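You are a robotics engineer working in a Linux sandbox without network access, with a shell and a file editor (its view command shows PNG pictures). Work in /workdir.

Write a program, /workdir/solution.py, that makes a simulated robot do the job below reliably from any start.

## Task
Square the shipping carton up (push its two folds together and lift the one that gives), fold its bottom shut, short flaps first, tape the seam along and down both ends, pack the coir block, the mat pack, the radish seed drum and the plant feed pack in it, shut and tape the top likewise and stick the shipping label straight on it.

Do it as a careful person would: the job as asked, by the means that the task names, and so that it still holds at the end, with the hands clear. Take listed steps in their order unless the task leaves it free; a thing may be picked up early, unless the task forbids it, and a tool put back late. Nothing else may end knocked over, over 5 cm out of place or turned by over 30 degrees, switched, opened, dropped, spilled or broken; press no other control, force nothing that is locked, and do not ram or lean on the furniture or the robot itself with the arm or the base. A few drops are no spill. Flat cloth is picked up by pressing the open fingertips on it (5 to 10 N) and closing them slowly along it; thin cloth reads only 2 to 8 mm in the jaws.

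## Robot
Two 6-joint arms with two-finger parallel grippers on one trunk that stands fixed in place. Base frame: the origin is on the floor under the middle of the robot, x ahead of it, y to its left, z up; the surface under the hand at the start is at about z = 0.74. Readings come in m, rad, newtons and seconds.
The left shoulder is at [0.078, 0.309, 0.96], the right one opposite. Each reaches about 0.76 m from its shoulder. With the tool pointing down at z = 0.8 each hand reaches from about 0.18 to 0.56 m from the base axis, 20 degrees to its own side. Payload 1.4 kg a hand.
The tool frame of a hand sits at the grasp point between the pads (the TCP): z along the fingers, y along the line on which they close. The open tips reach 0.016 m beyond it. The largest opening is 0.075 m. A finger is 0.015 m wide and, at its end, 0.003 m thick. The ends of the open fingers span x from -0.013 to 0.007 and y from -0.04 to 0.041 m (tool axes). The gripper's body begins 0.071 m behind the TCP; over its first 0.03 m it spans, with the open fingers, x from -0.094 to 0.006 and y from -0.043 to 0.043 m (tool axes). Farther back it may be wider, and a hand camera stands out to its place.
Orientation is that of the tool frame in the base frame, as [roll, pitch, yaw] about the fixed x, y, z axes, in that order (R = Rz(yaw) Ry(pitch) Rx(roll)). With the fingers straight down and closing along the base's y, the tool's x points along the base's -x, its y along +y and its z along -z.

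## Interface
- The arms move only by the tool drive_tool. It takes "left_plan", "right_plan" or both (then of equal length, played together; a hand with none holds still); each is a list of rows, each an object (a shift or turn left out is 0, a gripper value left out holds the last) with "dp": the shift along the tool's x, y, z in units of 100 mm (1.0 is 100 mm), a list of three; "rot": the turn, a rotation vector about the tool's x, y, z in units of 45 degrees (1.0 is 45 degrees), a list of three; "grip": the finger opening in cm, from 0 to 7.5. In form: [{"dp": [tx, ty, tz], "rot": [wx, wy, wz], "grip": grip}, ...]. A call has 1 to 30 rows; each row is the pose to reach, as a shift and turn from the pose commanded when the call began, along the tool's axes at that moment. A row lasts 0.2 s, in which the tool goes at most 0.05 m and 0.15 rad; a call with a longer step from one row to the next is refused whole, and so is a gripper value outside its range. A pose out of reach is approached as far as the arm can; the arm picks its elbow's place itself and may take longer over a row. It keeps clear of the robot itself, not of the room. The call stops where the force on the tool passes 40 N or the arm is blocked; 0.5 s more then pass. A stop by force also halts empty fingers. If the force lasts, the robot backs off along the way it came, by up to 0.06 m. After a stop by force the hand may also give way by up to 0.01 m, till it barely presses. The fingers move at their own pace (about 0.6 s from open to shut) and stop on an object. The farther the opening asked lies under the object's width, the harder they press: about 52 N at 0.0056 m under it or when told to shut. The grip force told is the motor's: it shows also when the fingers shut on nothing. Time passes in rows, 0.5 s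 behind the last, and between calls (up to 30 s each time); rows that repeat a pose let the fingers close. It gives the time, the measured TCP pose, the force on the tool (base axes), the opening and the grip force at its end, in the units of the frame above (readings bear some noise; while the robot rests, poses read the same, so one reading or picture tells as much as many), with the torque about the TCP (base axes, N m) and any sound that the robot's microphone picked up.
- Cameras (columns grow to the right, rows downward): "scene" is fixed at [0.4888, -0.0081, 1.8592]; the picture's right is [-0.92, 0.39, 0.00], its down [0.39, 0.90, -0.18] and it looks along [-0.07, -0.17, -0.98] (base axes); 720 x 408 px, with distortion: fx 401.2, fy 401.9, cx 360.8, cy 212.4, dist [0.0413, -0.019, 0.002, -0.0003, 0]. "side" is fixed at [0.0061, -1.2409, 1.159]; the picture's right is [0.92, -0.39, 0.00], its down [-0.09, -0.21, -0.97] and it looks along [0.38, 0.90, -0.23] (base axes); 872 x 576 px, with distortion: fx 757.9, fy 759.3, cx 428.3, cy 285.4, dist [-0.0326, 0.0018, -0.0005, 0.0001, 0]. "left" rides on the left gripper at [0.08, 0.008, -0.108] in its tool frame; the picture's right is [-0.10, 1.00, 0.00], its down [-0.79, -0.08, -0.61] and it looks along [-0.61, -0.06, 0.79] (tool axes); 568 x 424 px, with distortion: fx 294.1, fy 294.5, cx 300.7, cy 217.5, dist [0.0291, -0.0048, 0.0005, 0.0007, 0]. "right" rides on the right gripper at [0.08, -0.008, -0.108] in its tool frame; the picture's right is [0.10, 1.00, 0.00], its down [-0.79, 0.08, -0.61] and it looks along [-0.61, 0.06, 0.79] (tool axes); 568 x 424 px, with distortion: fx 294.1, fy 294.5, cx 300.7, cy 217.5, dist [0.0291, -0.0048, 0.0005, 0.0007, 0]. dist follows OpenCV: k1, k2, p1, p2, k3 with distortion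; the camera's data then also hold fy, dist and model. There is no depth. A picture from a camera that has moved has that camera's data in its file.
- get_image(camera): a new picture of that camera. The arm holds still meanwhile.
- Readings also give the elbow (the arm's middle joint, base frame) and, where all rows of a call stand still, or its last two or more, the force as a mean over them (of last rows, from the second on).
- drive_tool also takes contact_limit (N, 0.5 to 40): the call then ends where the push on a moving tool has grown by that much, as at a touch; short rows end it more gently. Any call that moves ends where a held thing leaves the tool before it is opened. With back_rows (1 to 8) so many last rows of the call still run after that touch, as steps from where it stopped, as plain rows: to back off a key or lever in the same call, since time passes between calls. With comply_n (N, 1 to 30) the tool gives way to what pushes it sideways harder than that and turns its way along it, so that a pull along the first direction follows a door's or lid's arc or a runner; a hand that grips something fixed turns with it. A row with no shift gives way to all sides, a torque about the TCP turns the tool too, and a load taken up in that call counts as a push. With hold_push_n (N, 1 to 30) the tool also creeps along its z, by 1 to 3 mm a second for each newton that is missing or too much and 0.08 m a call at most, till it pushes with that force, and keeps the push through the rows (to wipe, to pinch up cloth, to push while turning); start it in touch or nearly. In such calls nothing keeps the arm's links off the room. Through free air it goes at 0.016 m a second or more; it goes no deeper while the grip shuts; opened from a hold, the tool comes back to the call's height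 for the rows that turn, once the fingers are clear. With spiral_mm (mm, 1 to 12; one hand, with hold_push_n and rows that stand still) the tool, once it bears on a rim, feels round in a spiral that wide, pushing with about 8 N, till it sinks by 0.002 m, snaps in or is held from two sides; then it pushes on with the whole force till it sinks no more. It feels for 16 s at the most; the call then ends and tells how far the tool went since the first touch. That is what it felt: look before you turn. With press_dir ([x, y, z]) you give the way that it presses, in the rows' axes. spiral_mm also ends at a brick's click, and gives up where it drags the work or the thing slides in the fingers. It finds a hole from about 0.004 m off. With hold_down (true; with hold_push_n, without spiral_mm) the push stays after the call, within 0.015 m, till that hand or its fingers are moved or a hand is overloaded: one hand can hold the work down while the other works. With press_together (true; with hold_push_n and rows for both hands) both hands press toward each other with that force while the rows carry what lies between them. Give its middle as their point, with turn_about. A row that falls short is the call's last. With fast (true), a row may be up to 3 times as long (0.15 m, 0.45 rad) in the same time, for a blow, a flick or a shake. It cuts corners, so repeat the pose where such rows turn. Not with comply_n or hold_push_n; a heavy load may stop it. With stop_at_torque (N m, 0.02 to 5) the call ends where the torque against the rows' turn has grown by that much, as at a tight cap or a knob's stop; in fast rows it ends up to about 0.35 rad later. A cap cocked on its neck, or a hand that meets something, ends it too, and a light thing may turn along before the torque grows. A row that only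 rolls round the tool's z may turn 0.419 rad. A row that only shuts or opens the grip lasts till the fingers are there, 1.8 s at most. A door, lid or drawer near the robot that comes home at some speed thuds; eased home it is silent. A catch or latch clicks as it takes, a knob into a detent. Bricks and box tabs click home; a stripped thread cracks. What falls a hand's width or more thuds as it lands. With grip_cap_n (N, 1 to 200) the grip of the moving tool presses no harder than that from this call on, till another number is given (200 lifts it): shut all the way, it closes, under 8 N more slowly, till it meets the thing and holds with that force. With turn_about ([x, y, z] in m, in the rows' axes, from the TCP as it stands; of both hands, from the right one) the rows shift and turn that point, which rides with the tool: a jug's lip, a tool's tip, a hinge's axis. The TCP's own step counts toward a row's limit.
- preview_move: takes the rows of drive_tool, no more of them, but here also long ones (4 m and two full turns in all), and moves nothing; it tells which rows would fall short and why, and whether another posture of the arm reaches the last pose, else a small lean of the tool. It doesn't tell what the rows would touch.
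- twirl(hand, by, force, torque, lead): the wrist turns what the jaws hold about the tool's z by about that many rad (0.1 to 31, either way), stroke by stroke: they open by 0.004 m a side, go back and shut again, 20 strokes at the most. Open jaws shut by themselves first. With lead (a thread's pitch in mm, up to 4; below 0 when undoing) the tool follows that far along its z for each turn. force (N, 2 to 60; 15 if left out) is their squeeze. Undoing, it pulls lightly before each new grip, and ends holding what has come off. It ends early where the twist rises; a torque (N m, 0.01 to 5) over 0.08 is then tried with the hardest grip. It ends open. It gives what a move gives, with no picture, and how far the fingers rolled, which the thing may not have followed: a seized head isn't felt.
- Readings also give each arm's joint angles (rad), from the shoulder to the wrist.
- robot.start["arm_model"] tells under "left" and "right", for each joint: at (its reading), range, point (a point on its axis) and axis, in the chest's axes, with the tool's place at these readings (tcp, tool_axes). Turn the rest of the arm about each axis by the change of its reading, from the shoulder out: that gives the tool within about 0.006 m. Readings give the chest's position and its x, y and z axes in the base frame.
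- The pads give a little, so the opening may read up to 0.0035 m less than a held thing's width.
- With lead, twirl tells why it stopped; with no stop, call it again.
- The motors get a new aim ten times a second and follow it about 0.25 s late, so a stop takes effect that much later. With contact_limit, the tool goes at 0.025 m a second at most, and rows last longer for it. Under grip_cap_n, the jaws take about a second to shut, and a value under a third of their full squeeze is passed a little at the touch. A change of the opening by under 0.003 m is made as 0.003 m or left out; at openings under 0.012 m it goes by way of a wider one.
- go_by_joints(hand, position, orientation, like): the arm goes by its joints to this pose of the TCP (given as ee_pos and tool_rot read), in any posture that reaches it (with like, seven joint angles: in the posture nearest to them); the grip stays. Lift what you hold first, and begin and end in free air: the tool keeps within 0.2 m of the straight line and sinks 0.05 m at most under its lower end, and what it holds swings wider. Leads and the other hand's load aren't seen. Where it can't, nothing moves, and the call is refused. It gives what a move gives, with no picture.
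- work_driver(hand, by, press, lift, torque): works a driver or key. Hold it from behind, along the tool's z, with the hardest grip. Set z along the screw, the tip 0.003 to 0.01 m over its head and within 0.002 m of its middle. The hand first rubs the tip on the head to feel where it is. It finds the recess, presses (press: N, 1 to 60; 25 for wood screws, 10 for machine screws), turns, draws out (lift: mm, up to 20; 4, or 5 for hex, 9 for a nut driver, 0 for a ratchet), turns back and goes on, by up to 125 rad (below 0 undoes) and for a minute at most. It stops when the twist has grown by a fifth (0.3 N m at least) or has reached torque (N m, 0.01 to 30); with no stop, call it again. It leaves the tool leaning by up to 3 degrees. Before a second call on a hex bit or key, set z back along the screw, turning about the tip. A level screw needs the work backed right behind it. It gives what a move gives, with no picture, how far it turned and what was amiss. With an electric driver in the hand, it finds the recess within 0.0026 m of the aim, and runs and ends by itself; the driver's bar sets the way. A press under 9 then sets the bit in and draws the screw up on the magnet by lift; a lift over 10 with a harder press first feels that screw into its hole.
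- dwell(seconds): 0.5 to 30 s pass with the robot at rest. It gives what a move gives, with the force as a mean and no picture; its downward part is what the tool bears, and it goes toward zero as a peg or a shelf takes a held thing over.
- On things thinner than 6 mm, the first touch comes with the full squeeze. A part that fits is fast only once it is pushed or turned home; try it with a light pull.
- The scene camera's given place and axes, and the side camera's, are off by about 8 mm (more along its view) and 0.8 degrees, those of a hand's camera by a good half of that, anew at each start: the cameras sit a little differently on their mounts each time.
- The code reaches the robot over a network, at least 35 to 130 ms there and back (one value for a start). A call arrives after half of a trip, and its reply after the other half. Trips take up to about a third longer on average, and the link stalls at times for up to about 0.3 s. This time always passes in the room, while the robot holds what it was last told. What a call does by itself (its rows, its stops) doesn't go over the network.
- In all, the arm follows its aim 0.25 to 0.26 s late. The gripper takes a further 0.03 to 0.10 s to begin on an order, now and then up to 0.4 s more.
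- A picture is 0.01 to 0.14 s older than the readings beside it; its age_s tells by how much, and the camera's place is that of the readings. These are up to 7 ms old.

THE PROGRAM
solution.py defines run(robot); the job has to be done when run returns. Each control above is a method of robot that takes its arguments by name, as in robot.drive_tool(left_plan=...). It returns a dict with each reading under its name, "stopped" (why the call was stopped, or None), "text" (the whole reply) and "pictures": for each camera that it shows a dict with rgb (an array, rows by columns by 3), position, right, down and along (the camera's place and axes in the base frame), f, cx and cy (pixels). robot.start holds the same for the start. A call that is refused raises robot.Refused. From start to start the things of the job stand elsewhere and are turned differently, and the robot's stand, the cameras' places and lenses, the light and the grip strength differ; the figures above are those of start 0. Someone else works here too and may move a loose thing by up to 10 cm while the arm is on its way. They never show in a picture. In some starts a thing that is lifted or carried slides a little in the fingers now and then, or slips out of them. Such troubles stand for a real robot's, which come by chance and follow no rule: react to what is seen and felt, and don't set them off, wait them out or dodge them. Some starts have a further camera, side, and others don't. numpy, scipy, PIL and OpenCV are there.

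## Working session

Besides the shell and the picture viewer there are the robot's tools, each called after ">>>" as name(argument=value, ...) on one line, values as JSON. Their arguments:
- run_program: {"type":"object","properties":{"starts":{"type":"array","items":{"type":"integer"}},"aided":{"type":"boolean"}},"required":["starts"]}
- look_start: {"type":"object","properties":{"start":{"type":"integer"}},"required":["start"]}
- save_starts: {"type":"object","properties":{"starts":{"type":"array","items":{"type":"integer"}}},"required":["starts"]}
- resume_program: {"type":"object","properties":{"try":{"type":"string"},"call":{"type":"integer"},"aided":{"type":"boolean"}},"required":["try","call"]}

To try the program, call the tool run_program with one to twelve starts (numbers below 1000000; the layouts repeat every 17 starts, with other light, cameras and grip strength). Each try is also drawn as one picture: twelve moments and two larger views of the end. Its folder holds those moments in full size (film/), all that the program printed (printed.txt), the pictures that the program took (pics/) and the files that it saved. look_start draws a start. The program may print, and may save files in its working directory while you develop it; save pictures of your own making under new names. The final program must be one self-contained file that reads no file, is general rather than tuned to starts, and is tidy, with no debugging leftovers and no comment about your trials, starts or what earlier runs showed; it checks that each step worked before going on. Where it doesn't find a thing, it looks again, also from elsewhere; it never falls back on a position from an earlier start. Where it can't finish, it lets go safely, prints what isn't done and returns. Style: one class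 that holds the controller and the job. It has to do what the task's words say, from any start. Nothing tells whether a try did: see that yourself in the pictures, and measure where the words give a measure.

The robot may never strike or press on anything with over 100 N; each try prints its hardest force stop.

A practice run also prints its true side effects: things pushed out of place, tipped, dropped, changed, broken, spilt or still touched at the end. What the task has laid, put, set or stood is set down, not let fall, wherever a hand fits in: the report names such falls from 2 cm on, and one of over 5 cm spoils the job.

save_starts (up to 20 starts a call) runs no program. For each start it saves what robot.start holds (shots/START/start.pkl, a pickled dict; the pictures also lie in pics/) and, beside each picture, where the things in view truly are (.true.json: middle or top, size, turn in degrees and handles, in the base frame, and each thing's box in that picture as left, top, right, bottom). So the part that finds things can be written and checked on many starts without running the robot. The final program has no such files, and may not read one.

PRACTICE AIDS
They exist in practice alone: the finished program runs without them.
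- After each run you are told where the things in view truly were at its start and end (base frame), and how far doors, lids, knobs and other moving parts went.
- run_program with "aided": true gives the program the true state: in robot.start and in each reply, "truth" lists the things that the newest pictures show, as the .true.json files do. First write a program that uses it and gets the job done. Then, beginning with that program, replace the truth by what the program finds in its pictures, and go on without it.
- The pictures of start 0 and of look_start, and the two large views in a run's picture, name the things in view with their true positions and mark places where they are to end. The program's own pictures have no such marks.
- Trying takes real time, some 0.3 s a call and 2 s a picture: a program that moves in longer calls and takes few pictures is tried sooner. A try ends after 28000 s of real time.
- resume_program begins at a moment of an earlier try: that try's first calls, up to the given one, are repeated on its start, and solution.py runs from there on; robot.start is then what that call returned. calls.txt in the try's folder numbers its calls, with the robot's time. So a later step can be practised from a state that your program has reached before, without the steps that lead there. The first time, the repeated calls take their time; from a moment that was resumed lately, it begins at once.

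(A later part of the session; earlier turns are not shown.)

```bash
cd /workdir && python3 - <<'E'
s=open('x1.py').read()
a=s.index('        for st,dn'); b=s.index('\n',a)
s=s[:a]+'        for st,dn,lt,lz in ((30,5,-25,.004),(30,5,-25,.006),(30,5,-25,.008),(30,5,-25,.010),(30,5,-10,.006),(30,5,-10,.008),(30,5,-25,.005),(30,5,-25,.007),(45,5,-25,.007),(30,5,-25,.009)):'+s[b:]
s=s.replace("forces=(13,16,19,22,25,27)","forces=(10,13,16,19,22,25,28)").replace("11*u-dn*Z),right=beside(2,-13*u)","9*u-dn*Z),right=beside(2,-10*u)")
s=s.replace("                self.move(.05,left=stop(2,-5*Z),right=[beside(1,-Z,.026*u),beside(1,-4*u-Z)])\n","""                want,lz=lz,0
                self.move(.05,left=stop(2,-5*Z),right=[beside(1,-4*Z,.026*u)])
                tipz=lambda:(self.pose('right').p+self.pose('right').R@TIP)[2]
                z0=tipz(); lz=z0+want-corner(2)[2]+.003
                for k in range(3):
                    self.move(.05,right=beside(2,off=(.024-.002*k)*u)); self.settle('right')
                z1=tipz()
                self.move(.05,right=beside(2,-4*u)); log('RES z',mm([want,z0-self.table_z,z1-z0,tipz()-z0]))
""")
open('x1.py','w').write(s)
E
./mk - st.py x1.py
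```

```text
(no output)
```

>>> resume_program(try="072_start11", call=220, aided=true)

```text
start 11: the program ran to its end; ended at 784 s after 285 calls; force stops 1, the hardest at 40 N; side effects: none; picture: runs/076_start11/film.png
truly, at the start (base frame, m): shipping carton middle [0.524, -0.202, 0.745], turned -132.0 degrees; coir block middle [0.466, 0.05, 0.76], turned -96.0 degrees; shipping carton inside top [0.491, -0.172, 0.822], turned -132.0 degrees; mat pack middle [0.65, 0.02, 0.758], turned -40.0 degrees; radish seed drum middle [0.59, -0.411, 0.766], turned 154.0 degrees; plant feed pack middle [0.67, -0.48, 0.765], turned 170.0 degrees; shipping label middle [0.692, 0.147, 0.819], turned -76.0 degrees; green tape gun middle [0.412, -0.643, 0.773], turned 14.0 degrees; shipping carton right wall middle [0.403, -0.336, 0.748], turned to 2.0 degrees (shut 90.0, open 0.0); shipping carton right bottom flap middle [0.34, -0.278, 0.748], turned to -0.0 degrees (shut 90.0, open 0.0); shipping carton right top flap middle [0.466, -0.392, 0.748], turned to -0.0 degrees (shut 90.0, open 0.0); shipping carton back wall middle [0.423, -0.313, 0.754], turned to 178.0 degrees (shut 90.0, open 0.0); shipping carton back bottom flap middle [0.357, -0.253, 0.754], turned to 0.0 degrees (shut 90.0, open 0.0); shipping carton back top flap middle [0.489, -0.373, 0.754], turned to 0.0 degrees (shut 90.0, open 0.0)
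truly, at the end (base frame, m): shipping carton middle [0.463, 0.087, 0.745], turned -81.0 degrees; coir block middle [0.317, -0.515, 0.76], turned 141.0 degrees; shipping carton inside top [0.419, 0.08, 0.822], turned -81.0 degrees; mat pack middle [0.493, 0.278, 0.758], turned -5.0 degrees; radish seed drum middle [0.382, -0.435, 0.766], turned 173.0 degrees; plant feed pack middle [0.275, -0.618, 0.765], turned 124.0 degrees; shipping label middle [0.692, 0.147, 0.819], turned -76.0 degrees; green tape gun middle [0.412, -0.643, 0.773], turned 14.0 degrees
truly, parts that move: shipping carton right wall turns from 90 (shut) to 0 (open) degrees: 2 at the start, 2 to 10.6 on the way, 2 at the end; shipping carton right bottom flap turns from 90 (shut) to 0 (open) degrees: -0 at the start, -0 to -0 on the way, -0 at the end; shipping carton right top flap turns from 90 (shut) to 0 (open) degrees: -0 at the start, -0 to -0 on the way, 0 at the end; shipping carton back wall turns from 90 (shut) to 0 (open) degrees: 178 at the start, 169.4 to 178 on the way, 178 at the end; shipping carton back bottom flap turns from 90 (shut) to 0 (open) degrees: 0 at the start, 0 to 0.4 on the way, 0.4 at the end; shipping carton back top flap turns from 90 (shut) to 0 (open) degrees: 0 at the start, 0 to 0.1 on the way, 0.1 at the end; shipping carton left bottom flap turns from 90 (shut) to 0 (open) degrees: 0.3 at the start, 0.2 to 0.3 on the way, 0.3 at the end; shipping carton front bottom flap turns from 90 (shut) to 0 (open) degrees: 0 at the start, 0 to 0.1 on the way, 0.1 at the end
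```

```bash
cd /workdir && grep -E "RES|EXC" runs/076*/log.txt | sed 's/\.0\b//g; s/, /,/g' | cut -c1-150
```

```text
RES z 4,3,4,3
RES 30 5 -25 0.001 28 w 2 t 2 [-4,29,11] [5,-27,-1] -11,-4,5 -6,14,-1
RES a move was cut short: stopped in row 17 (right hand): the force on the tool passed its limit at 40 N (the readings are from after the stop); the c
RES z 6,3,5,5
RES 30 5 -25 0.003 28 w 2 t 4 [-2,26,9] [4,-27,-2] -2,-5,4 -4,12,0
RES z 8,3,7,6
RES 30 5 -25 0.005 28 w 2 t 5 [-6,27,9] [7,-27,-1] -6,-1,4 -2,16,4
RES z 10,3,8,10
RES 30 5 -25 0.007 13 w 10.6 t 0 [-8,13,9] [8,-14,-3] -8,-1,2 -4,8,0
RES z 6,2,6,5
RES 30 5 -10 0.003 28 w 2 t 4 [-3,25,8] [9,-28,-1] -6,-2,3 -6,15,0
RES z 8,2,9,8
RES 30 5 -10 0.005 19 w 10.2 t 0 [-2,17,9] [8,-18,-1] -9,-4,3 -3,9,-2
RES z 5,2,5,4
RES 30 5 -25 0.002 28 w 2 t 4 [-3,24,10] [6,-26,-1] -6,-1,3 -4,15,2
RES z 7,2,6,5
RES 30 5 -25 0.003 28 w 2 t 4 [-5,25,8] [10,-27,-4] -7,-5,3 -6,10,-2
RES z 7,2,3,4
RES 45 5 -25 0.003 28 w 2 t 4 [-9,24,7] [7,-27,-2] -1,-5,2 -9,9,-2
RES z 9,2,10,10
RES 30 5 -25 0.006 13 w 10.2 t 0 [-2,11,11] [13,-12,-3] -4,2,2 -8,10,-1
```

```bash
cd /workdir
cat ed.py; python3 - <<'E'
from ed import *
put('square_up','''    def square_up(self, keen=True):
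        """Pushes the two folds together, lifts the one that gives, and bends the creases far enough to stay square.

        The fold gives most easily to a fingertip at the very crease (keen); the finger's flank needs more force, but less aim.
        """
        carton = self.things["carton"]
        u, yaw, first = carton.R[:, 0], heading(carton.R[:, 0]), carton.angle if carton.angle > 5 else 2
        lifter, roll, keen = "right" if yaw < 0 else "left", wrap(yaw + 90, 180), keen and first < 5
        fold = vec(*carton.p[:2], self.table_z + CARD) - ((LENGTH + WIDTH * cos(first)) / 2 + 0.01) * u

        def corner(angle):
            return fold + (LENGTH + WIDTH * cos(angle)) * u + WIDTH * sin(angle) * Z

        def stop(angle, push=ZERO, off=ZERO):
            return by_tip(fold - 0.003 * u + off, leaning(yaw, 30 + angle / 8, roll), 0.0, push)

        def astride(angle, push=ZERO, off=ZERO):
            """One finger lies on the back wall, the other pushes the corner."""
            tilt = np.interp(angle, (10, 45, 110, 150), (12, 26, 28, 15))
            R, drop = leaning(yaw, -tilt, roll) @ rot(Y, -min(angle / 3, 15)), 0.06 * sin(tilt)
            beyond = max(-drop * sin(tilt) / cos(tilt), (CARD - (drop - CARD) * cos(angle)) / sin(angle))
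            point = corner(angle) + (beyond - 0.03 * cos(tilt)) * u + (CARD - drop / 2) * Z - TIP_RADIUS * R[:, 2]
            return by_tip(point + off, R, 0.06, push)

        def beside(angle, push=ZERO, off=ZERO):
            R = leaning(yaw, -22 if keen else 3, roll) @ rot(Y, -min(angle / 3, 15))
            return by_tip(corner(angle) + (0.003 + angle / 15000) * u + rise * Z + off, R, 0.0, push)

        def go(speed, stops=(), lifts=(), hold=0):
            ways = {OTHER[lifter]: list(map(ease_stop, stops)), lifter: list(map(ease_lift, lifts))}
            self.move(speed, hold=hold, **{hand: some for hand, some in ways.items() if some})

        def bend(hold, angles, down=0.0, speed=0.05):
            forces = [np.clip(280 / angle, 4, 26) * unit(fold - corner(angle)) for angle in angles]
            go(speed, [stop(angle, -0.9 * (f @ u) * u - 4 * Z) for angle, f in zip(angles, forces)],
               [hold(angle, f - down * angle / 100 * Z) for angle, f in zip(angles, forces)])

        rise, low, start = -0.003, first < 28, max(first, 28)
        ease_stop = self.easer(OTHER[lifter], [stop(2, off=0.05 * Z), stop(100)], range(-25, 1, 5))
        ease_lift = self.easer(lifter, [beside(2, off=0.05 * Z + 0.025 * u), beside(85), astride(90), astride(136)], range(-15, 1, 5))
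        self.travel(**{OTHER[lifter]: ease_stop(stop(first, off=0.05 * (Z - sin(first) * u))),
                       lifter: ease_lift(beside(first, off=0.05 * Z + 0.025 * u) if low else astride(start, off=0.04 * (u + Z)))})
        self.confirm("carton", *SIDE)
        self.settle(*SIDE)
        go(0.05, [stop(first, -Z), stop(first, -5 * Z)], [beside(first - 2, -4 * keen * Z, 0.025 * u)] * low)
        if keen:
            height = self.tip(lifter)[2] + 0.0095
            rise = height - corner(2)[2]
            for off in np.linspace(0.024, 0.004, 6):
                go(0.04, lifts=[beside(2, off=off * u)])
                rise += 0.7 * (height - self.tip(lifter)[2])
        if low:
            go(0.04, [stop(first, 4 * u - 5 * Z)], [beside(first), beside(first, -9 * u)])
            if (self.tip(lifter) - corner(first)) @ u < -0.025:
                raise Trouble("the fingers have missed the fold")
            bend(beside, [first])
            bend(beside, [max(first, 11)], speed=0.02)
            bend(beside, [angle for angle in (15, 20, 30, 45, 60, 75, 85) if angle > first])
            self.wait(10)
            go(0.1, [stop(2, -2 * Z)], [beside(angle, off=off * u) for angle, off in ((75, 0), (60, 0), (45, 0.003), (35, 0.03))])
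            go(0.1, lifts=[beside(35, off=0.03 * u + 0.06 * Z), astride(55, off=0.03 * (u + Z))], hold=2)
        go(0.06, lifts=[astride(start + 8, off=0.022 * u), astride(start, off=0.014 * u)])
        bend(astride, np.linspace(start, 100, 7), 4)
        go(0.1, [stop(60, off=0.05 * Z - 0.025 * u)])
        self.note("carton", changed(carton, angle=110, p=(fold + corner(110)) / 2))
        self.stow(OTHER[lifter], outward=35)
        go(0.05, lifts=[astride(angle, -u - 5 * Z) for angle in (112, 124, 136)])
        self.wait(15)
        go(0.06, lifts=[astride(angle, off=off * (u + Z)) for angle, off in ((130, 0), (110, 0.003), (95, 0.006), (85, 0.012), (80, 0.04))])
        self.note("carton", *[changed(carton, angle=angle, p=(fold + corner(angle)) / 2) for angle in (135, 85)])
''')
sub('''    def aim(self, hand):''','''    def tip(self, hand):
        pose = self.pose(hand)
        return pose.p + pose.R @ TIP

    def aim(self, hand):''')
sub('''self.square_up, (27, 30, 24)[self.tries["squaring the carton"] % 3]''','''self.square_up, self.tries["squaring the carton"] % 3 != 1''')
E
cat src/20_vision.py
```

```text
import glob
def sub(old,new,n=1):
    F=[f for f in glob.glob('/workdir/src/*.py')+['/workdir/dev.py'] if old in open(f).read()]
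    c=sum(open(f).read().count(old) for f in F)
    if c!=n: print('!!! MATCHES',c,old[:70]); return
    for f in F: t=open(f).read(); open(f,'w').write(t.replace(old,new))
def put(name,new):
    """replaces a whole def"""
    import re
    for f in glob.glob('/workdir/src/*.py'):
        t=open(f).read(); m=re.search(r'^( *)def '+name+r'\(.*\n((\1 .*)?\n)*',t,re.M)
        if m:
            old=m.group(0).rstrip('\n'); new=new.strip('\n')
            open(f,'w').write(t.replace(old,new) if new else t.replace(m.group(0),'')); return
    print('!!! NO DEF',name)


# ---------------------------------------------------------------- pictures

def project(view, points):
    """Pixels of points; those behind the camera or far outside its field land outside the picture."""
    local = (points - view.p) @ view.R
    x, y = np.moveaxis(np.clip(local[..., :2] / np.maximum(local[..., 2:], 1e-3), -1.6, 1.6), -1, 0)
    (k1, k2, p1, p2, k3), r2 = view.dist, x * x + y * y
    near = np.minimum(r2, 2.0)
    gain = 1 + near * (k1 + near * (k2 + near * k3))
    bent = np.stack([x * gain + 2 * p1 * x * y + p2 * (r2 + 2 * x * x),
                     y * gain + 2 * p2 * x * y + p1 * (r2 + 2 * y * y)], -1)
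    return bent * np.diag(view.K)[:2] + view.K[:2, 2]


def rays(view, pixels):
    flat = cv2.undistortPoints(np.asarray(pixels, float).reshape(-1, 1, 2), view.K, view.dist).reshape(-1, 2)
    return np.c_[flat, np.ones(len(flat))] @ view.R.T


def on_level(view, pixels, z):
    along = rays(view, pixels)
    return view.p + along * ((z - view.p[2]) / np.minimum(along[:, 2:], -0.02))


def sample(image, pixels):
    """Values of an image at any array of pixels; zero outside it."""
    flat = np.asarray(pixels, np.float32).reshape(-1, 2)
    rows = np.pad(flat, ((0, 256 - len(flat) % 256), (0, 0))).reshape(-1, 256, 2)
    values = cv2.remap(image, rows, None, cv2.INTER_LINEAR).reshape((-1,) + image.shape[2:])
    return values[:len(flat)].reshape(np.shape(pixels)[:-1] + image.shape[2:])


def gripper_outline(grip):
    """Corners of the convex parts of a gripper that its own camera sees, in the tool's axes."""
    parts = [vec(*product((0.008, -0.06), (-0.05, 0.05), (-0.069, -0.125)))]
    for s in (-1, 1):
        a, b, c = s * grip / 2, s * (grip / 2 + 0.003), s * (grip / 2 + 0.027)
        parts.append(vec((0.006, a, 0.017), (0.006, b, 0.017), (-0.012, a, 0.017),
                         *product((0.008, -0.094), (a, c), (-0.062, -0.072))))
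    return parts


def tints(rgb):
    """Log brightness, redness and blueness."""
    red, green, blue = np.moveaxis(np.log(rgb.astype(np.float32) + 8), -1, 0)
    return np.stack([red, red - green, blue - green], -1)


def warmth(rgb):
    return np.clip(tints(rgb) @ np.float32((0, 1, -1)), -0.05, 0.65)


def lattice(box, count=2):
    return box.centre + (np.column_stack(grid(*[np.linspace(-1, 1, count)] * 3)) * box.half) @ box.axes.T


def first_hits(eye, along, boxes, shrink=0.0004):
    """How many of its lengths each ray from an eye goes before it meets one of the boxes."""
    nearest = np.full(along.shape[:-1], np.inf)
    for box in boxes:
        start, way = ((eye - box.centre) @ box.axes)[:, None], box.axes.T @ along.T + 1e-9
        a, b = ((side * (box.half[:, None] - shrink) - start) / way for side in (-1, 1))
        entry = np.maximum(np.minimum(a, b).max(0), 1e-3)
        nearest = np.where(entry < np.minimum(np.maximum(a, b).min(0), nearest), entry, nearest)
    return nearest


def behind(eye, points, boxes):
    return first_hits(eye, points - eye, boxes) < 1


def outline(view, boxes, spacing=0.008):
    """Points on the silhouette of boxes: the box, the place in it (from -1 to 1) and the outward way in the picture."""
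    which, local, along, outward = [], [], [], []
    for k, box in enumerate(boxes):
        eye = (view.p - box.centre) @ box.axes / box.half
        for axis, s, t in product(range(3), (-1, 1), (-1, 1)):
            a, b, count = s * EYE[axis - 1], t * EYE[axis - 2], int(2 * box.half[axis] / spacing)
            if (eye @ a > 1) != (eye @ b > 1):
                local += [a + b + EYE[axis] * ((2 * n + 1) / count - 1) for n in range(count)]
                which, along = which + [k] * count, along + [box.axes[:, axis]] * count
                outward += [box.axes @ (a + b)] * count
    which, local = np.array(which), np.array(local)
    points = spots(boxes, which, local)
    away = unit(np.cross(points - view.p, along))
    away *= np.sign((away * outward).sum(1))[:, None]
    pixels = project(view, points)
    normal = unit(project(view, points + 1e-4 * np.array(along)) - pixels)[:, ::-1] * (1, -1)
    normal *= np.sign((normal * (project(view, points + 1e-4 * away) - pixels)).sum(1))[:, None]
    free = ~behind(view.p, 2 * (points + 0.0008 * away) - view.p, boxes)
    return which[free], local[free], normal[free]


def spots(boxes, which, local):
    centre, half, axes = (np.array(part)[which] for part in zip(*boxes))
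    return centre + apply(axes, local * half)


def find_steps(view, pixels, normal, reach):
    """How far along each normal the warmth of the card falls off most steeply, and by how much."""
    width = 1 + reach / 12
    offsets = np.arange(-int(reach + 3 * width), int(reach + 3 * width) + 0.1, 0.5)
    line = pixels[:, None] + offsets[:, None] * normal[:, None]
    fall = -gaussian_filter1d(sample(view.warmth, line), 2 * width, order=1) * 5 * width
    valid = minimum_filter1d(sample(view.open, line), int(8 * width))
    best = np.clip((fall * valid * np.exp(-0.5 * (offsets / reach) ** 2)).argmax(1), 1, len(offsets) - 2)
    a, b, c = (fall[np.arange(len(best)), best + k] for k in (-1, 0, 1))
    peak = valid[np.arange(len(best)), best] * (np.abs(offsets[best]) <= reach)
    return offsets[best] + np.clip((a - c) / np.minimum(a - 2 * b + c, -1e-6) / 4, -1, 1), b * peak


def improve(misses, x, spread, scale, trust=1.0):
    """One robust least-squares step on x, whose parts are known to lie within about spread of zero."""
    miss = misses(x)
    slope = np.column_stack([(misses(x + 1e-3 * step) - miss) / 1e-3 for step in np.diag(spread)])
    step = np.zeros(len(x))
    for _ in range(4):
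        weighted = slope.T * trust / (scale ** 2 + (miss + slope @ step) ** 2)
        step = -np.linalg.solve(weighted @ slope + np.eye(len(x)), weighted @ miss + x / spread)
    return x + step * spread
```

```bash
cd /workdir && sed -n '/^def relative_tints/,/^def trace/p' src/25_looks.py; grep -n '"card"' src/25_looks.py | cut -c1-200; cat > b.py <<'E'
from off import *
ims=[]
for r,ns in (('072_start11',(485,486,487)),('072_start16',(293,294,295))):
    for f in views(r):
        if int(f.split('view')[1][:4]) in ns:
            s,v=load(f); im=masked(v)
            if v.camera=='scene':
                c=project(v,s.things['carton'].p).astype(int); im=im[c[1]-75:c[1]+75,c[0]-100:c[0]+100]
            ims.append(im)
mont(ims,3,400)
E
python3 b.py
```

```text
def relative_tints(view, z):
    """A picture's tints less those of the table nearby, which cancels the light and the camera's cast."""
    image = tints(cv2.GaussianBlur(view.rgb, (3, 3), 0.6))
    small = image[4::8, 4::8]
    row, column = np.indices(small.shape[:2]) * 8 + 4
    ground = on_level(view, np.c_[column.ravel(), row.ravel()], z).reshape(small.shape)
    likely = view.open[4::8, 4::8] * np.exp(-norm((ground[..., :2] - (0.55, 0)) / (0.35, 0.6)) ** 4) * (small[..., 0] > 4)
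    weight = likely * np.exp(-norm((small - (4.95, -0.09, -0.09)) / (0.5, 0.13, 0.13)) ** 2) + 1e-12
    for blur in (200, 200, 8, 5):
        level = np.average(small, (0, 1), weight[..., None] + 0 * small)
        local = cv2.GaussianBlur(weight[..., None] * (small - level), (0, 0), blur)
        level = level + local / (cv2.GaussianBlur(weight, (0, 0), blur)[..., None] + 0.003)
        weight = likely ** 0.3 * np.exp(-norm((small - level) / (0.25, 0.06, 0.06)) ** 2) + 1e-12
    return image - cv2.resize(level.astype(np.float32), image.shape[1::-1])


def nearness(view, boxes):
    """For each pixel, the inverse of the depth at which it shows one of the boxes."""
    row, column = np.indices(view.rgb.shape[:2])[:, ::2, ::2] + 0.5
    depth = first_hits(view.p, rays(view, np.dstack([column, row])), boxes, -0.004).reshape(row.shape)
    return cv2.resize(np.float32(1 / depth), view.rgb.shape[1::-1])


def shown(view, points):
    """The pixels of points, and how far nothing hides them."""
    pixels = project(view, points)
    return pixels, sample(view.open, pixels) * (sample(view.nearness, pixels) * ((points - view.p) @ view.R[:, 2]) < 1)


def colour_map(view, colour):
    """For each pixel, how surely it has one of the named colours."""
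    if colour not in view.maps:
        inside = np.max([np.min(COLOURS[name](*cv2.split(view.tints)), 0) for name in colour.strip("-").split()], 0)
        view.maps[colour] = np.clip(0.5 + (-5 if "-" in colour else 5) * inside, 0, 1)
    return view.maps[colour]


def likeness(views, looks, poses):
    """How well the pictures show a thing at each pose (x, y, z, yaw), and which share of it they show at all."""
    R, scores, shares = np.swapaxes(rot(Z, poses[:, 3]), 1, 2), [], []
    for colour, points in looks:
        seen = hits = 0
        for view in views:
            pixels, weight = shown(view, poses[:, None, :3] + points @ R)
            seen, hits = seen + weight, hits + weight * sample(colour_map(view, colour), pixels)
        scores.append(((hits + 0.4 * np.maximum(1 - seen, 0)) / np.maximum(seen, 1)).mean(1))
        shares.append(np.minimum(seen, 1).mean(1))
    return np.exp(np.log(np.array(scores) + 0.02).mean(0)), np.mean(shares, 0)


def search(views, looks, z, allowed, yaws=range(0, 360, 15)):
    """The pose at which the pictures look most like a thing, among the places that are allowed."""
    random, (colour, points) = np.random.default_rng(3), looks[0]
    size = max(norm(part[:, :2]).max() for _, part in looks)
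    x, y = grid(np.arange(0, 1.2, 0.005), np.arange(-0.9, 0.9, 0.005))
    seeds = np.c_[x, y, 0 * x + z + points[0, 2]]
    seeds = seeds[likeness(views, [(colour, ZERO[None])], np.c_[seeds, x])[0] > 0.5]
    if not len(seeds):
        return Record(p=ZERO, score=0, seen=0)
    yaw = random.choice(yaws, 40000)
    poses = np.c_[random.choice(seeds, 40000) - apply(rot(Z, yaw), random.choice(points, 40000)), yaw]
    poses[:, 2] = z
    poses = poses[allowed(poses[:, :3])][:5000]
    if len(poses) < 8:
        return Record(p=ZERO, score=0, seen=0)
    for step, kept in zip(np.geomspace(0.004 + size / 15, 0.0004, 9), (24, 12, 8, 4, 4, 4, 4, 4, 1)):
        score, seen = likeness(views, looks, poses)
        order = np.argsort(-score * allowed(poses[:, :3]))
        best = poses[order[:kept]]
        poses = np.vstack([best, random.choice(best, 60 * kept) + random.normal(0, step, (60 * kept, 4)) * (1, 1, 0, 1 / size / DEG)])
    return Record(p=best[0, :3], R=rot(Z, best[0, 3]), score=score[order[0]], seen=seen[order[0]])


def trace(view, good):
7:           "card": lambda light, red, blue: (red - blue - 0.28, red - 0.1, light + 1.6),
31:    "carton": [("card", np.vstack([rim(0.2, 0.14, 0), rim(0.33, 0.23, 0), rim(0.357, 0.25, 0)])),
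```

View /workdir/v/a.png

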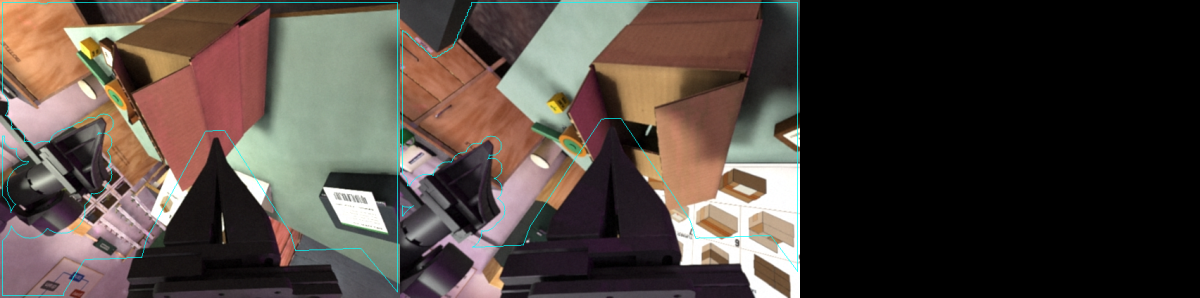

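```bash
cd /workdir && python3 - <<'E'
from ed import *
sub('''def improve(misses,''','''def edginess(view, points, along):
    """How clearly the picture shows an edge through or close by each point that runs along the given way."""
    if "edges" not in view.maps:
        view.maps["edges"] = cv2.GaussianBlur(np.log(view.rgb.astype(np.float32) + 20), (0, 0), 0.8)
    pixels = project(view, points)
    way = unit(project(view, points + 1e-4 * along) - pixels)
    reach = 3 if view.camera in SIDE else 2
    line = pixels + np.arange(-reach, reach + 1)[:, None, None] * way[:, ::-1] * (1, -1)
    colours = sample(view.maps["edges"], line + vec(-3, 0, 3)[:, None, None, None] * way)
    steps = colours[:, 2:] - colours[:, :-2]
    return np.clip((norm(steps.mean(0)) - norm(steps.std(0))).max(0) / 0.25, 0, 1)


def improve(misses,''')
sub('''    def find_carton(self, views, before):''','''    def scan_flap(self, views, carton, key):
        """The angle at which the free edges of a flap show best."""
        others = placed([plate for other, plate in carton_plates(carton).items() if other != key], carton.p, carton.R)
        places = np.vstack([np.linspace((-0.9, 1, 0), (0.9, 1, 0), 16), *[np.linspace((side, -0.2, 0), (side, 0.9, 0), 6) for side in (-1, 1)]])
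        angles, scores = np.arange(-60, 96, 2), []
        for angle in angles:
            flap = placed([carton_plates(changed(carton, flaps={key: angle}))[key]], carton.p, carton.R)[0]
            points, along = flap.centre + places * (1, key[1], 1) * flap.half @ flap.axes.T, flap.axes.T[[0] * 16 + [1] * 12]
            weights = [sample(view.open, project(view, points)) * ~behind(view.p, points, others) for view in views]
            scores.append((np.sum(np.multiply(weights, [edginess(view, points, along) for view in views])) + 4) / (np.sum(weights) + 12))
        return angles, np.array(scores)

    def find_carton(self, views, before):''')
E
cat > b.py <<'E'
from off import *
import re
out=[]
for d in sorted(glob.glob('runs/07[12]_*')):
    r=d[5:]; V={int(f.split('view')[1][:4]):f for f in views(r)}
    for m in marks(r):
        s=mark(r,m); c=s.things['carton']
        if abs(c.R[2,1])<.5: continue
        e=1 if c.R[2,1]>0 else -1
        if e in s.taped: continue
        ns=[n for n in V if m-4<=n<=m][-3:]
        if len(ns)<3: continue
        vs=[load(V[n])[1] for n in ns]
        for w in WALLS:
            t=s.T.get(f"{w} {'top' if e>0 else 'bottom'} flap")
            if t and t['n']>m-5: out.append((r,m,w,t['now'],c.flaps[w,e],*s.scan_flap(vs,c,(w,e))))
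pickle.dump(out,open('/tmp/fl.pk','wb'))
E
time python3 b.py; cat > c.py <<'E'
import pickle,numpy as np
O=pickle.load(open('/tmp/fl.pk','rb')); print(len(O)); E=[]
for r,m,w,t,f,a,s in O:
    b=a[s.argmax()]; E.append((b-t,f-t,s.max()))
    if abs(b-t)>9 or abs(f-t)>9: print(r[2:].replace('_start',':'),m,w[0],'true',round(t),'fit',round(f),'scan',b,'%.2f %.2f %.2f'%(s.max(),s[abs(a-t)<7].max(initial=0),s[abs(a-f)<7].max(initial=0)),end=' | ')
print(np.percentile(np.abs(E),(10,50,90),axis=0))
E
python3 c.py
```

```text
624
1:10 201 f true -16 fit -4 scan -10 0.78 0.78 0.78 | 1:10 201 r true 40 fit 6 scan 42 0.74 0.74 0.37 | 1:10 201 l true 40 fit -4 scan 40 0.71 0.71 0.24 | 1:10 226 r true 93 fit 82 scan 92 0.82 0.82 0.80 | 1:10 226 l true 92 fit 83 scan 90 0.79 0.79 0.79 | 1:10 340 f true 90 fit 90 scan -16 0.53 0.44 0.44 | 1:10 340 r true 90 fit 90 scan 12 0.55 0.33 0.33 | 1:10 340 b true 90 fit 90 scan 64 0.52 0.47 0.47 | 1:10 340 l true 90 fit 90 scan 2 0.36 0.33 0.33 | 1:2 340 r true 96 fit 81 scan 92 0.77 0.77 0.58 | 1:2 340 l true 96 fit 85 scan 94 0.80 0.80 0.76 | 1:3 384 f true 41 fit -1 scan 42 0.64 0.64 0.36 | 1:3 384 r true 88 fit 79 scan 78 0.56 0.52 0.56 | 1:3 401 f true 41 fit 0 scan 44 0.69 0.69 0.40 | 1:3 427 f true 40 fit -3 scan 40 0.65 0.65 0.51 | 1:3 427 r true 88 fit 79 scan 78 0.55 0.53 0.55 | 1:3 444 f true 41 fit 1 scan 40 0.60 0.60 0.31 | 1:3 444 r true 88 fit 79 scan 90 0.64 0.64 0.58 | 1:3 470 f true 40 fit 0 scan 42 0.72 0.72 0.47 | 1:3 470 r true 88 fit 79 scan 90 0.63 0.63 0.63 | 1:3 487 f true 41 fit 0 scan 42 0.65 0.65 0.44 | 1:3 487 r true 88 fit 79 scan 90 0.63 0.63 0.56 | 1:3 513 f true 41 fit 0 scan 40 0.68 0.68 0.42 | 1:3 530 f true 41 fit 1 scan 40 0.69 0.69 0.43 | 1:3 556 f true 41 fit 0 scan 40 0.66 0.66 0.38 | 1:3 556 r true 88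 fit 79 scan 90 0.57 0.57 0.55 | 1:4 447 f true 90 fit 90 scan 54 0.63 0.40 0.40 | 1:4 447 r true 90 fit 90 scan 24 0.61 0.33 0.33 | 1:4 447 l true 90 fit 90 scan 8 0.36 0.33 0.33 | 1:4 518 f true 90 fit 86 scan 54 0.57 0.44 0.44 | 1:4 518 r true 90 fit 89 scan 24 0.50 0.38 0.38 | 1:4 518 b true 90 fit 87 scan -32 0.50 0.47 0.47 | 1:4 518 l true 90 fit 90 scan 22 0.35 0.33 0.33 | 1:4 586 f true 90 fit 90 scan 54 0.65 0.39 0.39 | 1:4 586 r true 90 fit 90 scan 24 0.42 0.33 0.33 | 1:4 586 b true 90 fit 91 scan 66 0.50 0.42 0.42 | 1:4 586 l true 90 fit 90 scan -30 0.46 0.33 0.33 | 1:4 657 f true 90 fit 90 scan 54 0.67 0.39 0.39 | 1:4 657 r true 90 fit 90 scan 24 0.55 0.34 0.34 | 1:4 657 l true 90 fit 90 scan 6 0.39 0.33 0.33 | 1:4 725 f true 90 fit 90 scan 54 0.63 0.40 0.40 | 1:4 725 r true 90 fit 90 scan 24 0.55 0.35 0.35 | 1:4 725 l true 90 fit 90 scan -32 0.38 0.33 0.33 | 1:6 271 r true 87 fit 93 scan 76 0.46 0.45 0.45 | 1:8 236 r true 108 fit 82 scan 4 0.45 0.00 0.22 | 1:8 236 l true 108 fit 84 scan 94 0.51 0.00 0.47 | 1:8 254 r true 101 fit 89 scan 94 0.77 0.77 0.77 | 1:8 254 l true 101 fit 85 scan 94 0.67 0.67 0.60 | 1:8 277 l true 99 fit 86 scan 86 0.59 0.56 0.59 | 1:9 374 f true -16 fit 4 scan -12 0.78 0.78 0.35 | 1:9 374 r true 37 fit 10 scan 34 0.74 0.74 0.72 | 1:9 374 b true -16 fit -5 scan -20 0.77 0.77 0.48 | 1:9 374 l true 37 fit 3 scan 36 0.58 0.58 0.28 | 1:9 405 f true -15 fit 4 scan -16 0.80 0.80 0.23 | 1:9 405 r true 96 fit 84 scan 94 0.81 0.81 0.63 | 1:9 405 b true -15 fit -5 scan -16 0.80 0.80 0.57 | 1:9 405 l true 94 fit 82 scan 94 0.75 0.75 0.74 | 1:9 423 f true -16 fit 3 scan -16 0.76 0.76 0.37 | 1:9 443 f true -16 fit -4 scan -16 0.73 0.73 0.60 | 2:11 490 b true 17 fit 47 scan 18 0.84 0.84 0.36 | 2:11 512 b true 17 fit 46 scan 18 0.82 0.82 0.27 | 2:11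 544 b true 17 fit 46 scan 18 0.82 0.82 0.28 | 2:11 621 b true 22 fit 46 scan 22 0.84 0.84 0.21 | 2:11 643 b true 22 fit 46 scan 22 0.80 0.80 0.32 | 2:11 675 b true 23 fit 44 scan 24 0.81 0.81 0.41 | 2:12 276 r true 89 fit 85 scan 14 0.46 0.45 0.45 | 2:12 352 f true 90 fit 90 scan 40 0.53 0.42 0.42 | 2:12 352 r true 90 fit 89 scan 16 0.58 0.33 0.33 | 2:12 352 b true 90 fit 90 scan 52 0.53 0.46 0.46 | 2:12 352 l true 90 fit 90 scan 0 0.38 0.33 0.33 | 2:12 636 b true -1 fit -1 scan -12 0.57 0.56 0.56 | 2:16 298 f true 14 fit 56 scan 14 0.76 0.76 0.36 | 2:16 320 f true 14 fit 54 scan 14 0.81 0.81 0.49 | 2:16 396 f true 14 fit 54 scan 14 0.82 0.82 0.40 | 2:16 469 f true 15 fit 55 scan 16 0.84 0.84 0.38 | 2:16 469 r true 86 fit 87 scan 76 0.61 0.61 0.51 | 2:16 491 f true 15 fit 56 scan 14 0.79 0.79 0.41 | 2:16 513 f true 15 fit 57 scan 14 0.83 0.83 0.48 | 2:16 513 r true 86 fit 86 scan 76 0.59 0.54 0.54 | 2:16 587 f true 15 fit 57 scan 16 0.82 0.82 0.46 | 2:16 625 f true 15 fit 58 scan 14 0.83 0.83 0.32 | 2:16 625 r true 86 fit 86 scan 74 0.65 0.56 0.56 | 2:16 699 f true 14 fit 59 scan 14 0.78 0.78 0.41 | 2:16 699 r true 86 fit 85 scan 74 0.57 0.54 0.54 | 2:16 774 f true 14 fit 60 scan 14 0.82 0.82 0.32 | 2:16 848 f true 14 fit 61 scan 14 0.81 0.81 0.38 | [[0.2        0.22692632 0.57516177]
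 [1.4        1.12609472 0.78669116]
 [4.84       6.63778204 0.85081518]]
real	1m32.326s
user	1m31.436s
sys	0m0.379s
```

```bash
cd /workdir && for s in 071_start2 071_start3 071_start4 071_start7 071_start9 072_start12 072_start16; do awk '/^>> /{on=/folding/; if(on&&n++<5) printf "\n%s %s: ", substr($4,1,3), $5; else on=0} on&&/   fold /{gsub(/\.0|[\[\],]/,""); printf "%d/%d:%d ", $3,$4,$5}' runs/$s/log.txt; done | sed 's/:\([0-9]\)[0-9][0-9] /:\1 /g' | cut -c1-170; echo; grep -A12 "fold 137" runs/072_start12/log.txt | grep -B0 -E "^ [0-9]+ |box" | head -5;  grep -B2 "fold 137" runs/072_start12/log.txt | cut -c1-150
```

```text
bot short: 11/9:4 23/23:4 33/33:5 42/42:6 45/49:8 54/55:9 60/62:1182 64/66:12 68/72:1482 73/76:15 143/147:16 
bot long: 8/6:6 25/23:71 34/40:7 65/73:8 91/93:7 
bot short: 10/10:4 31/31:4 56/53:4 76/73:4 106/106:4 133/131:3 
bot long: 9/9:6 17/18:6 16/21:8 17/22:9 19/22:11 20/24:12 21/26:14 24/26:15 26/27:16 
bot long: 28/21:6 
bot long: 27/19:6 
bot long: 27/20:6 
bot short: 10/6:4 26/25:4 45/47:5 61/73:5 102/103:5 131/132:4 136/137:3 
bot long: 6/6:6 24/20:7 26/30:7 52/48:9 86/87:9 87/89:8 
bot short: 11/9:4 25/25:4 37/40:5 47/48:6 69/72:7 111/105:7 140/137:6 
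bot long: 8/10:6 22/27:6 44/48:7 75/78:7 91/93:6 
top short: 8/12:4 29/30:4 52/56:4 80/81:4 111/107:4 132/132:3 135/135:3 
top long: 11/10:6 22/24:6 40/47:7 69/74:7 90/93:7 
bot short: 7/7:4 18/19:4 27/27:65 32/33:7 38/39:8 41/44:10 46/49:11 52/52:13 55/57:14 56/60:16 57/64:16 58/66:16 60/68:16 61/70:16 
bot short: 23/23:4 48/49:3 55/56:3 59/58:4 60/60:6 61/62:7 63/63:9 64/65:10 64/66:12 66/66:13 69/70:15 74/73:16 140/145:16 
bot long: 3/3:6 18/21:7 31/43:7 69/73:8 90/91:7 
top short: 1/1:4 3/2:5 3/3:7 4/4:8 5/4:10 5/5:11 5/5:13 6/6:14 7/6:16 7/6:16 7/6:16 7/6:16 7/6:16 7/6:16 
top short: 2/2:4 4/4:5 5/4:7 5/5:8 5/5:10 6/6:11 6/6:13 7/6:14 7/7:16 7/7:16 7/7:16 7/7:16 7/7:16 7/7:16 
bot short: 10/11:4 32/31:4 54/58:4 83/84:4 110/111:3 137/133:3 
bot long: 6/9:6 21/21:6 19/27:7 22/30:9 53/44:10 92/85:10 
top short: 9/9:4 28/28:4 51/52:5 76/79:4 106/109:4 135/131:3 
top long: 8/4:6 19/12:7 26/19:8 44/47:9 78/82:9 92/87:8 
bot short: 9/9:4 29/29:4 51/51:4 74/75:5 108/108:4 132/133:3 
bot long: 9/8:6 17/17:6 15/20:8 16/22:9 17/23:11 18/24:12 19/27:14 21/30:15 83/48:16 118/178:15 
```

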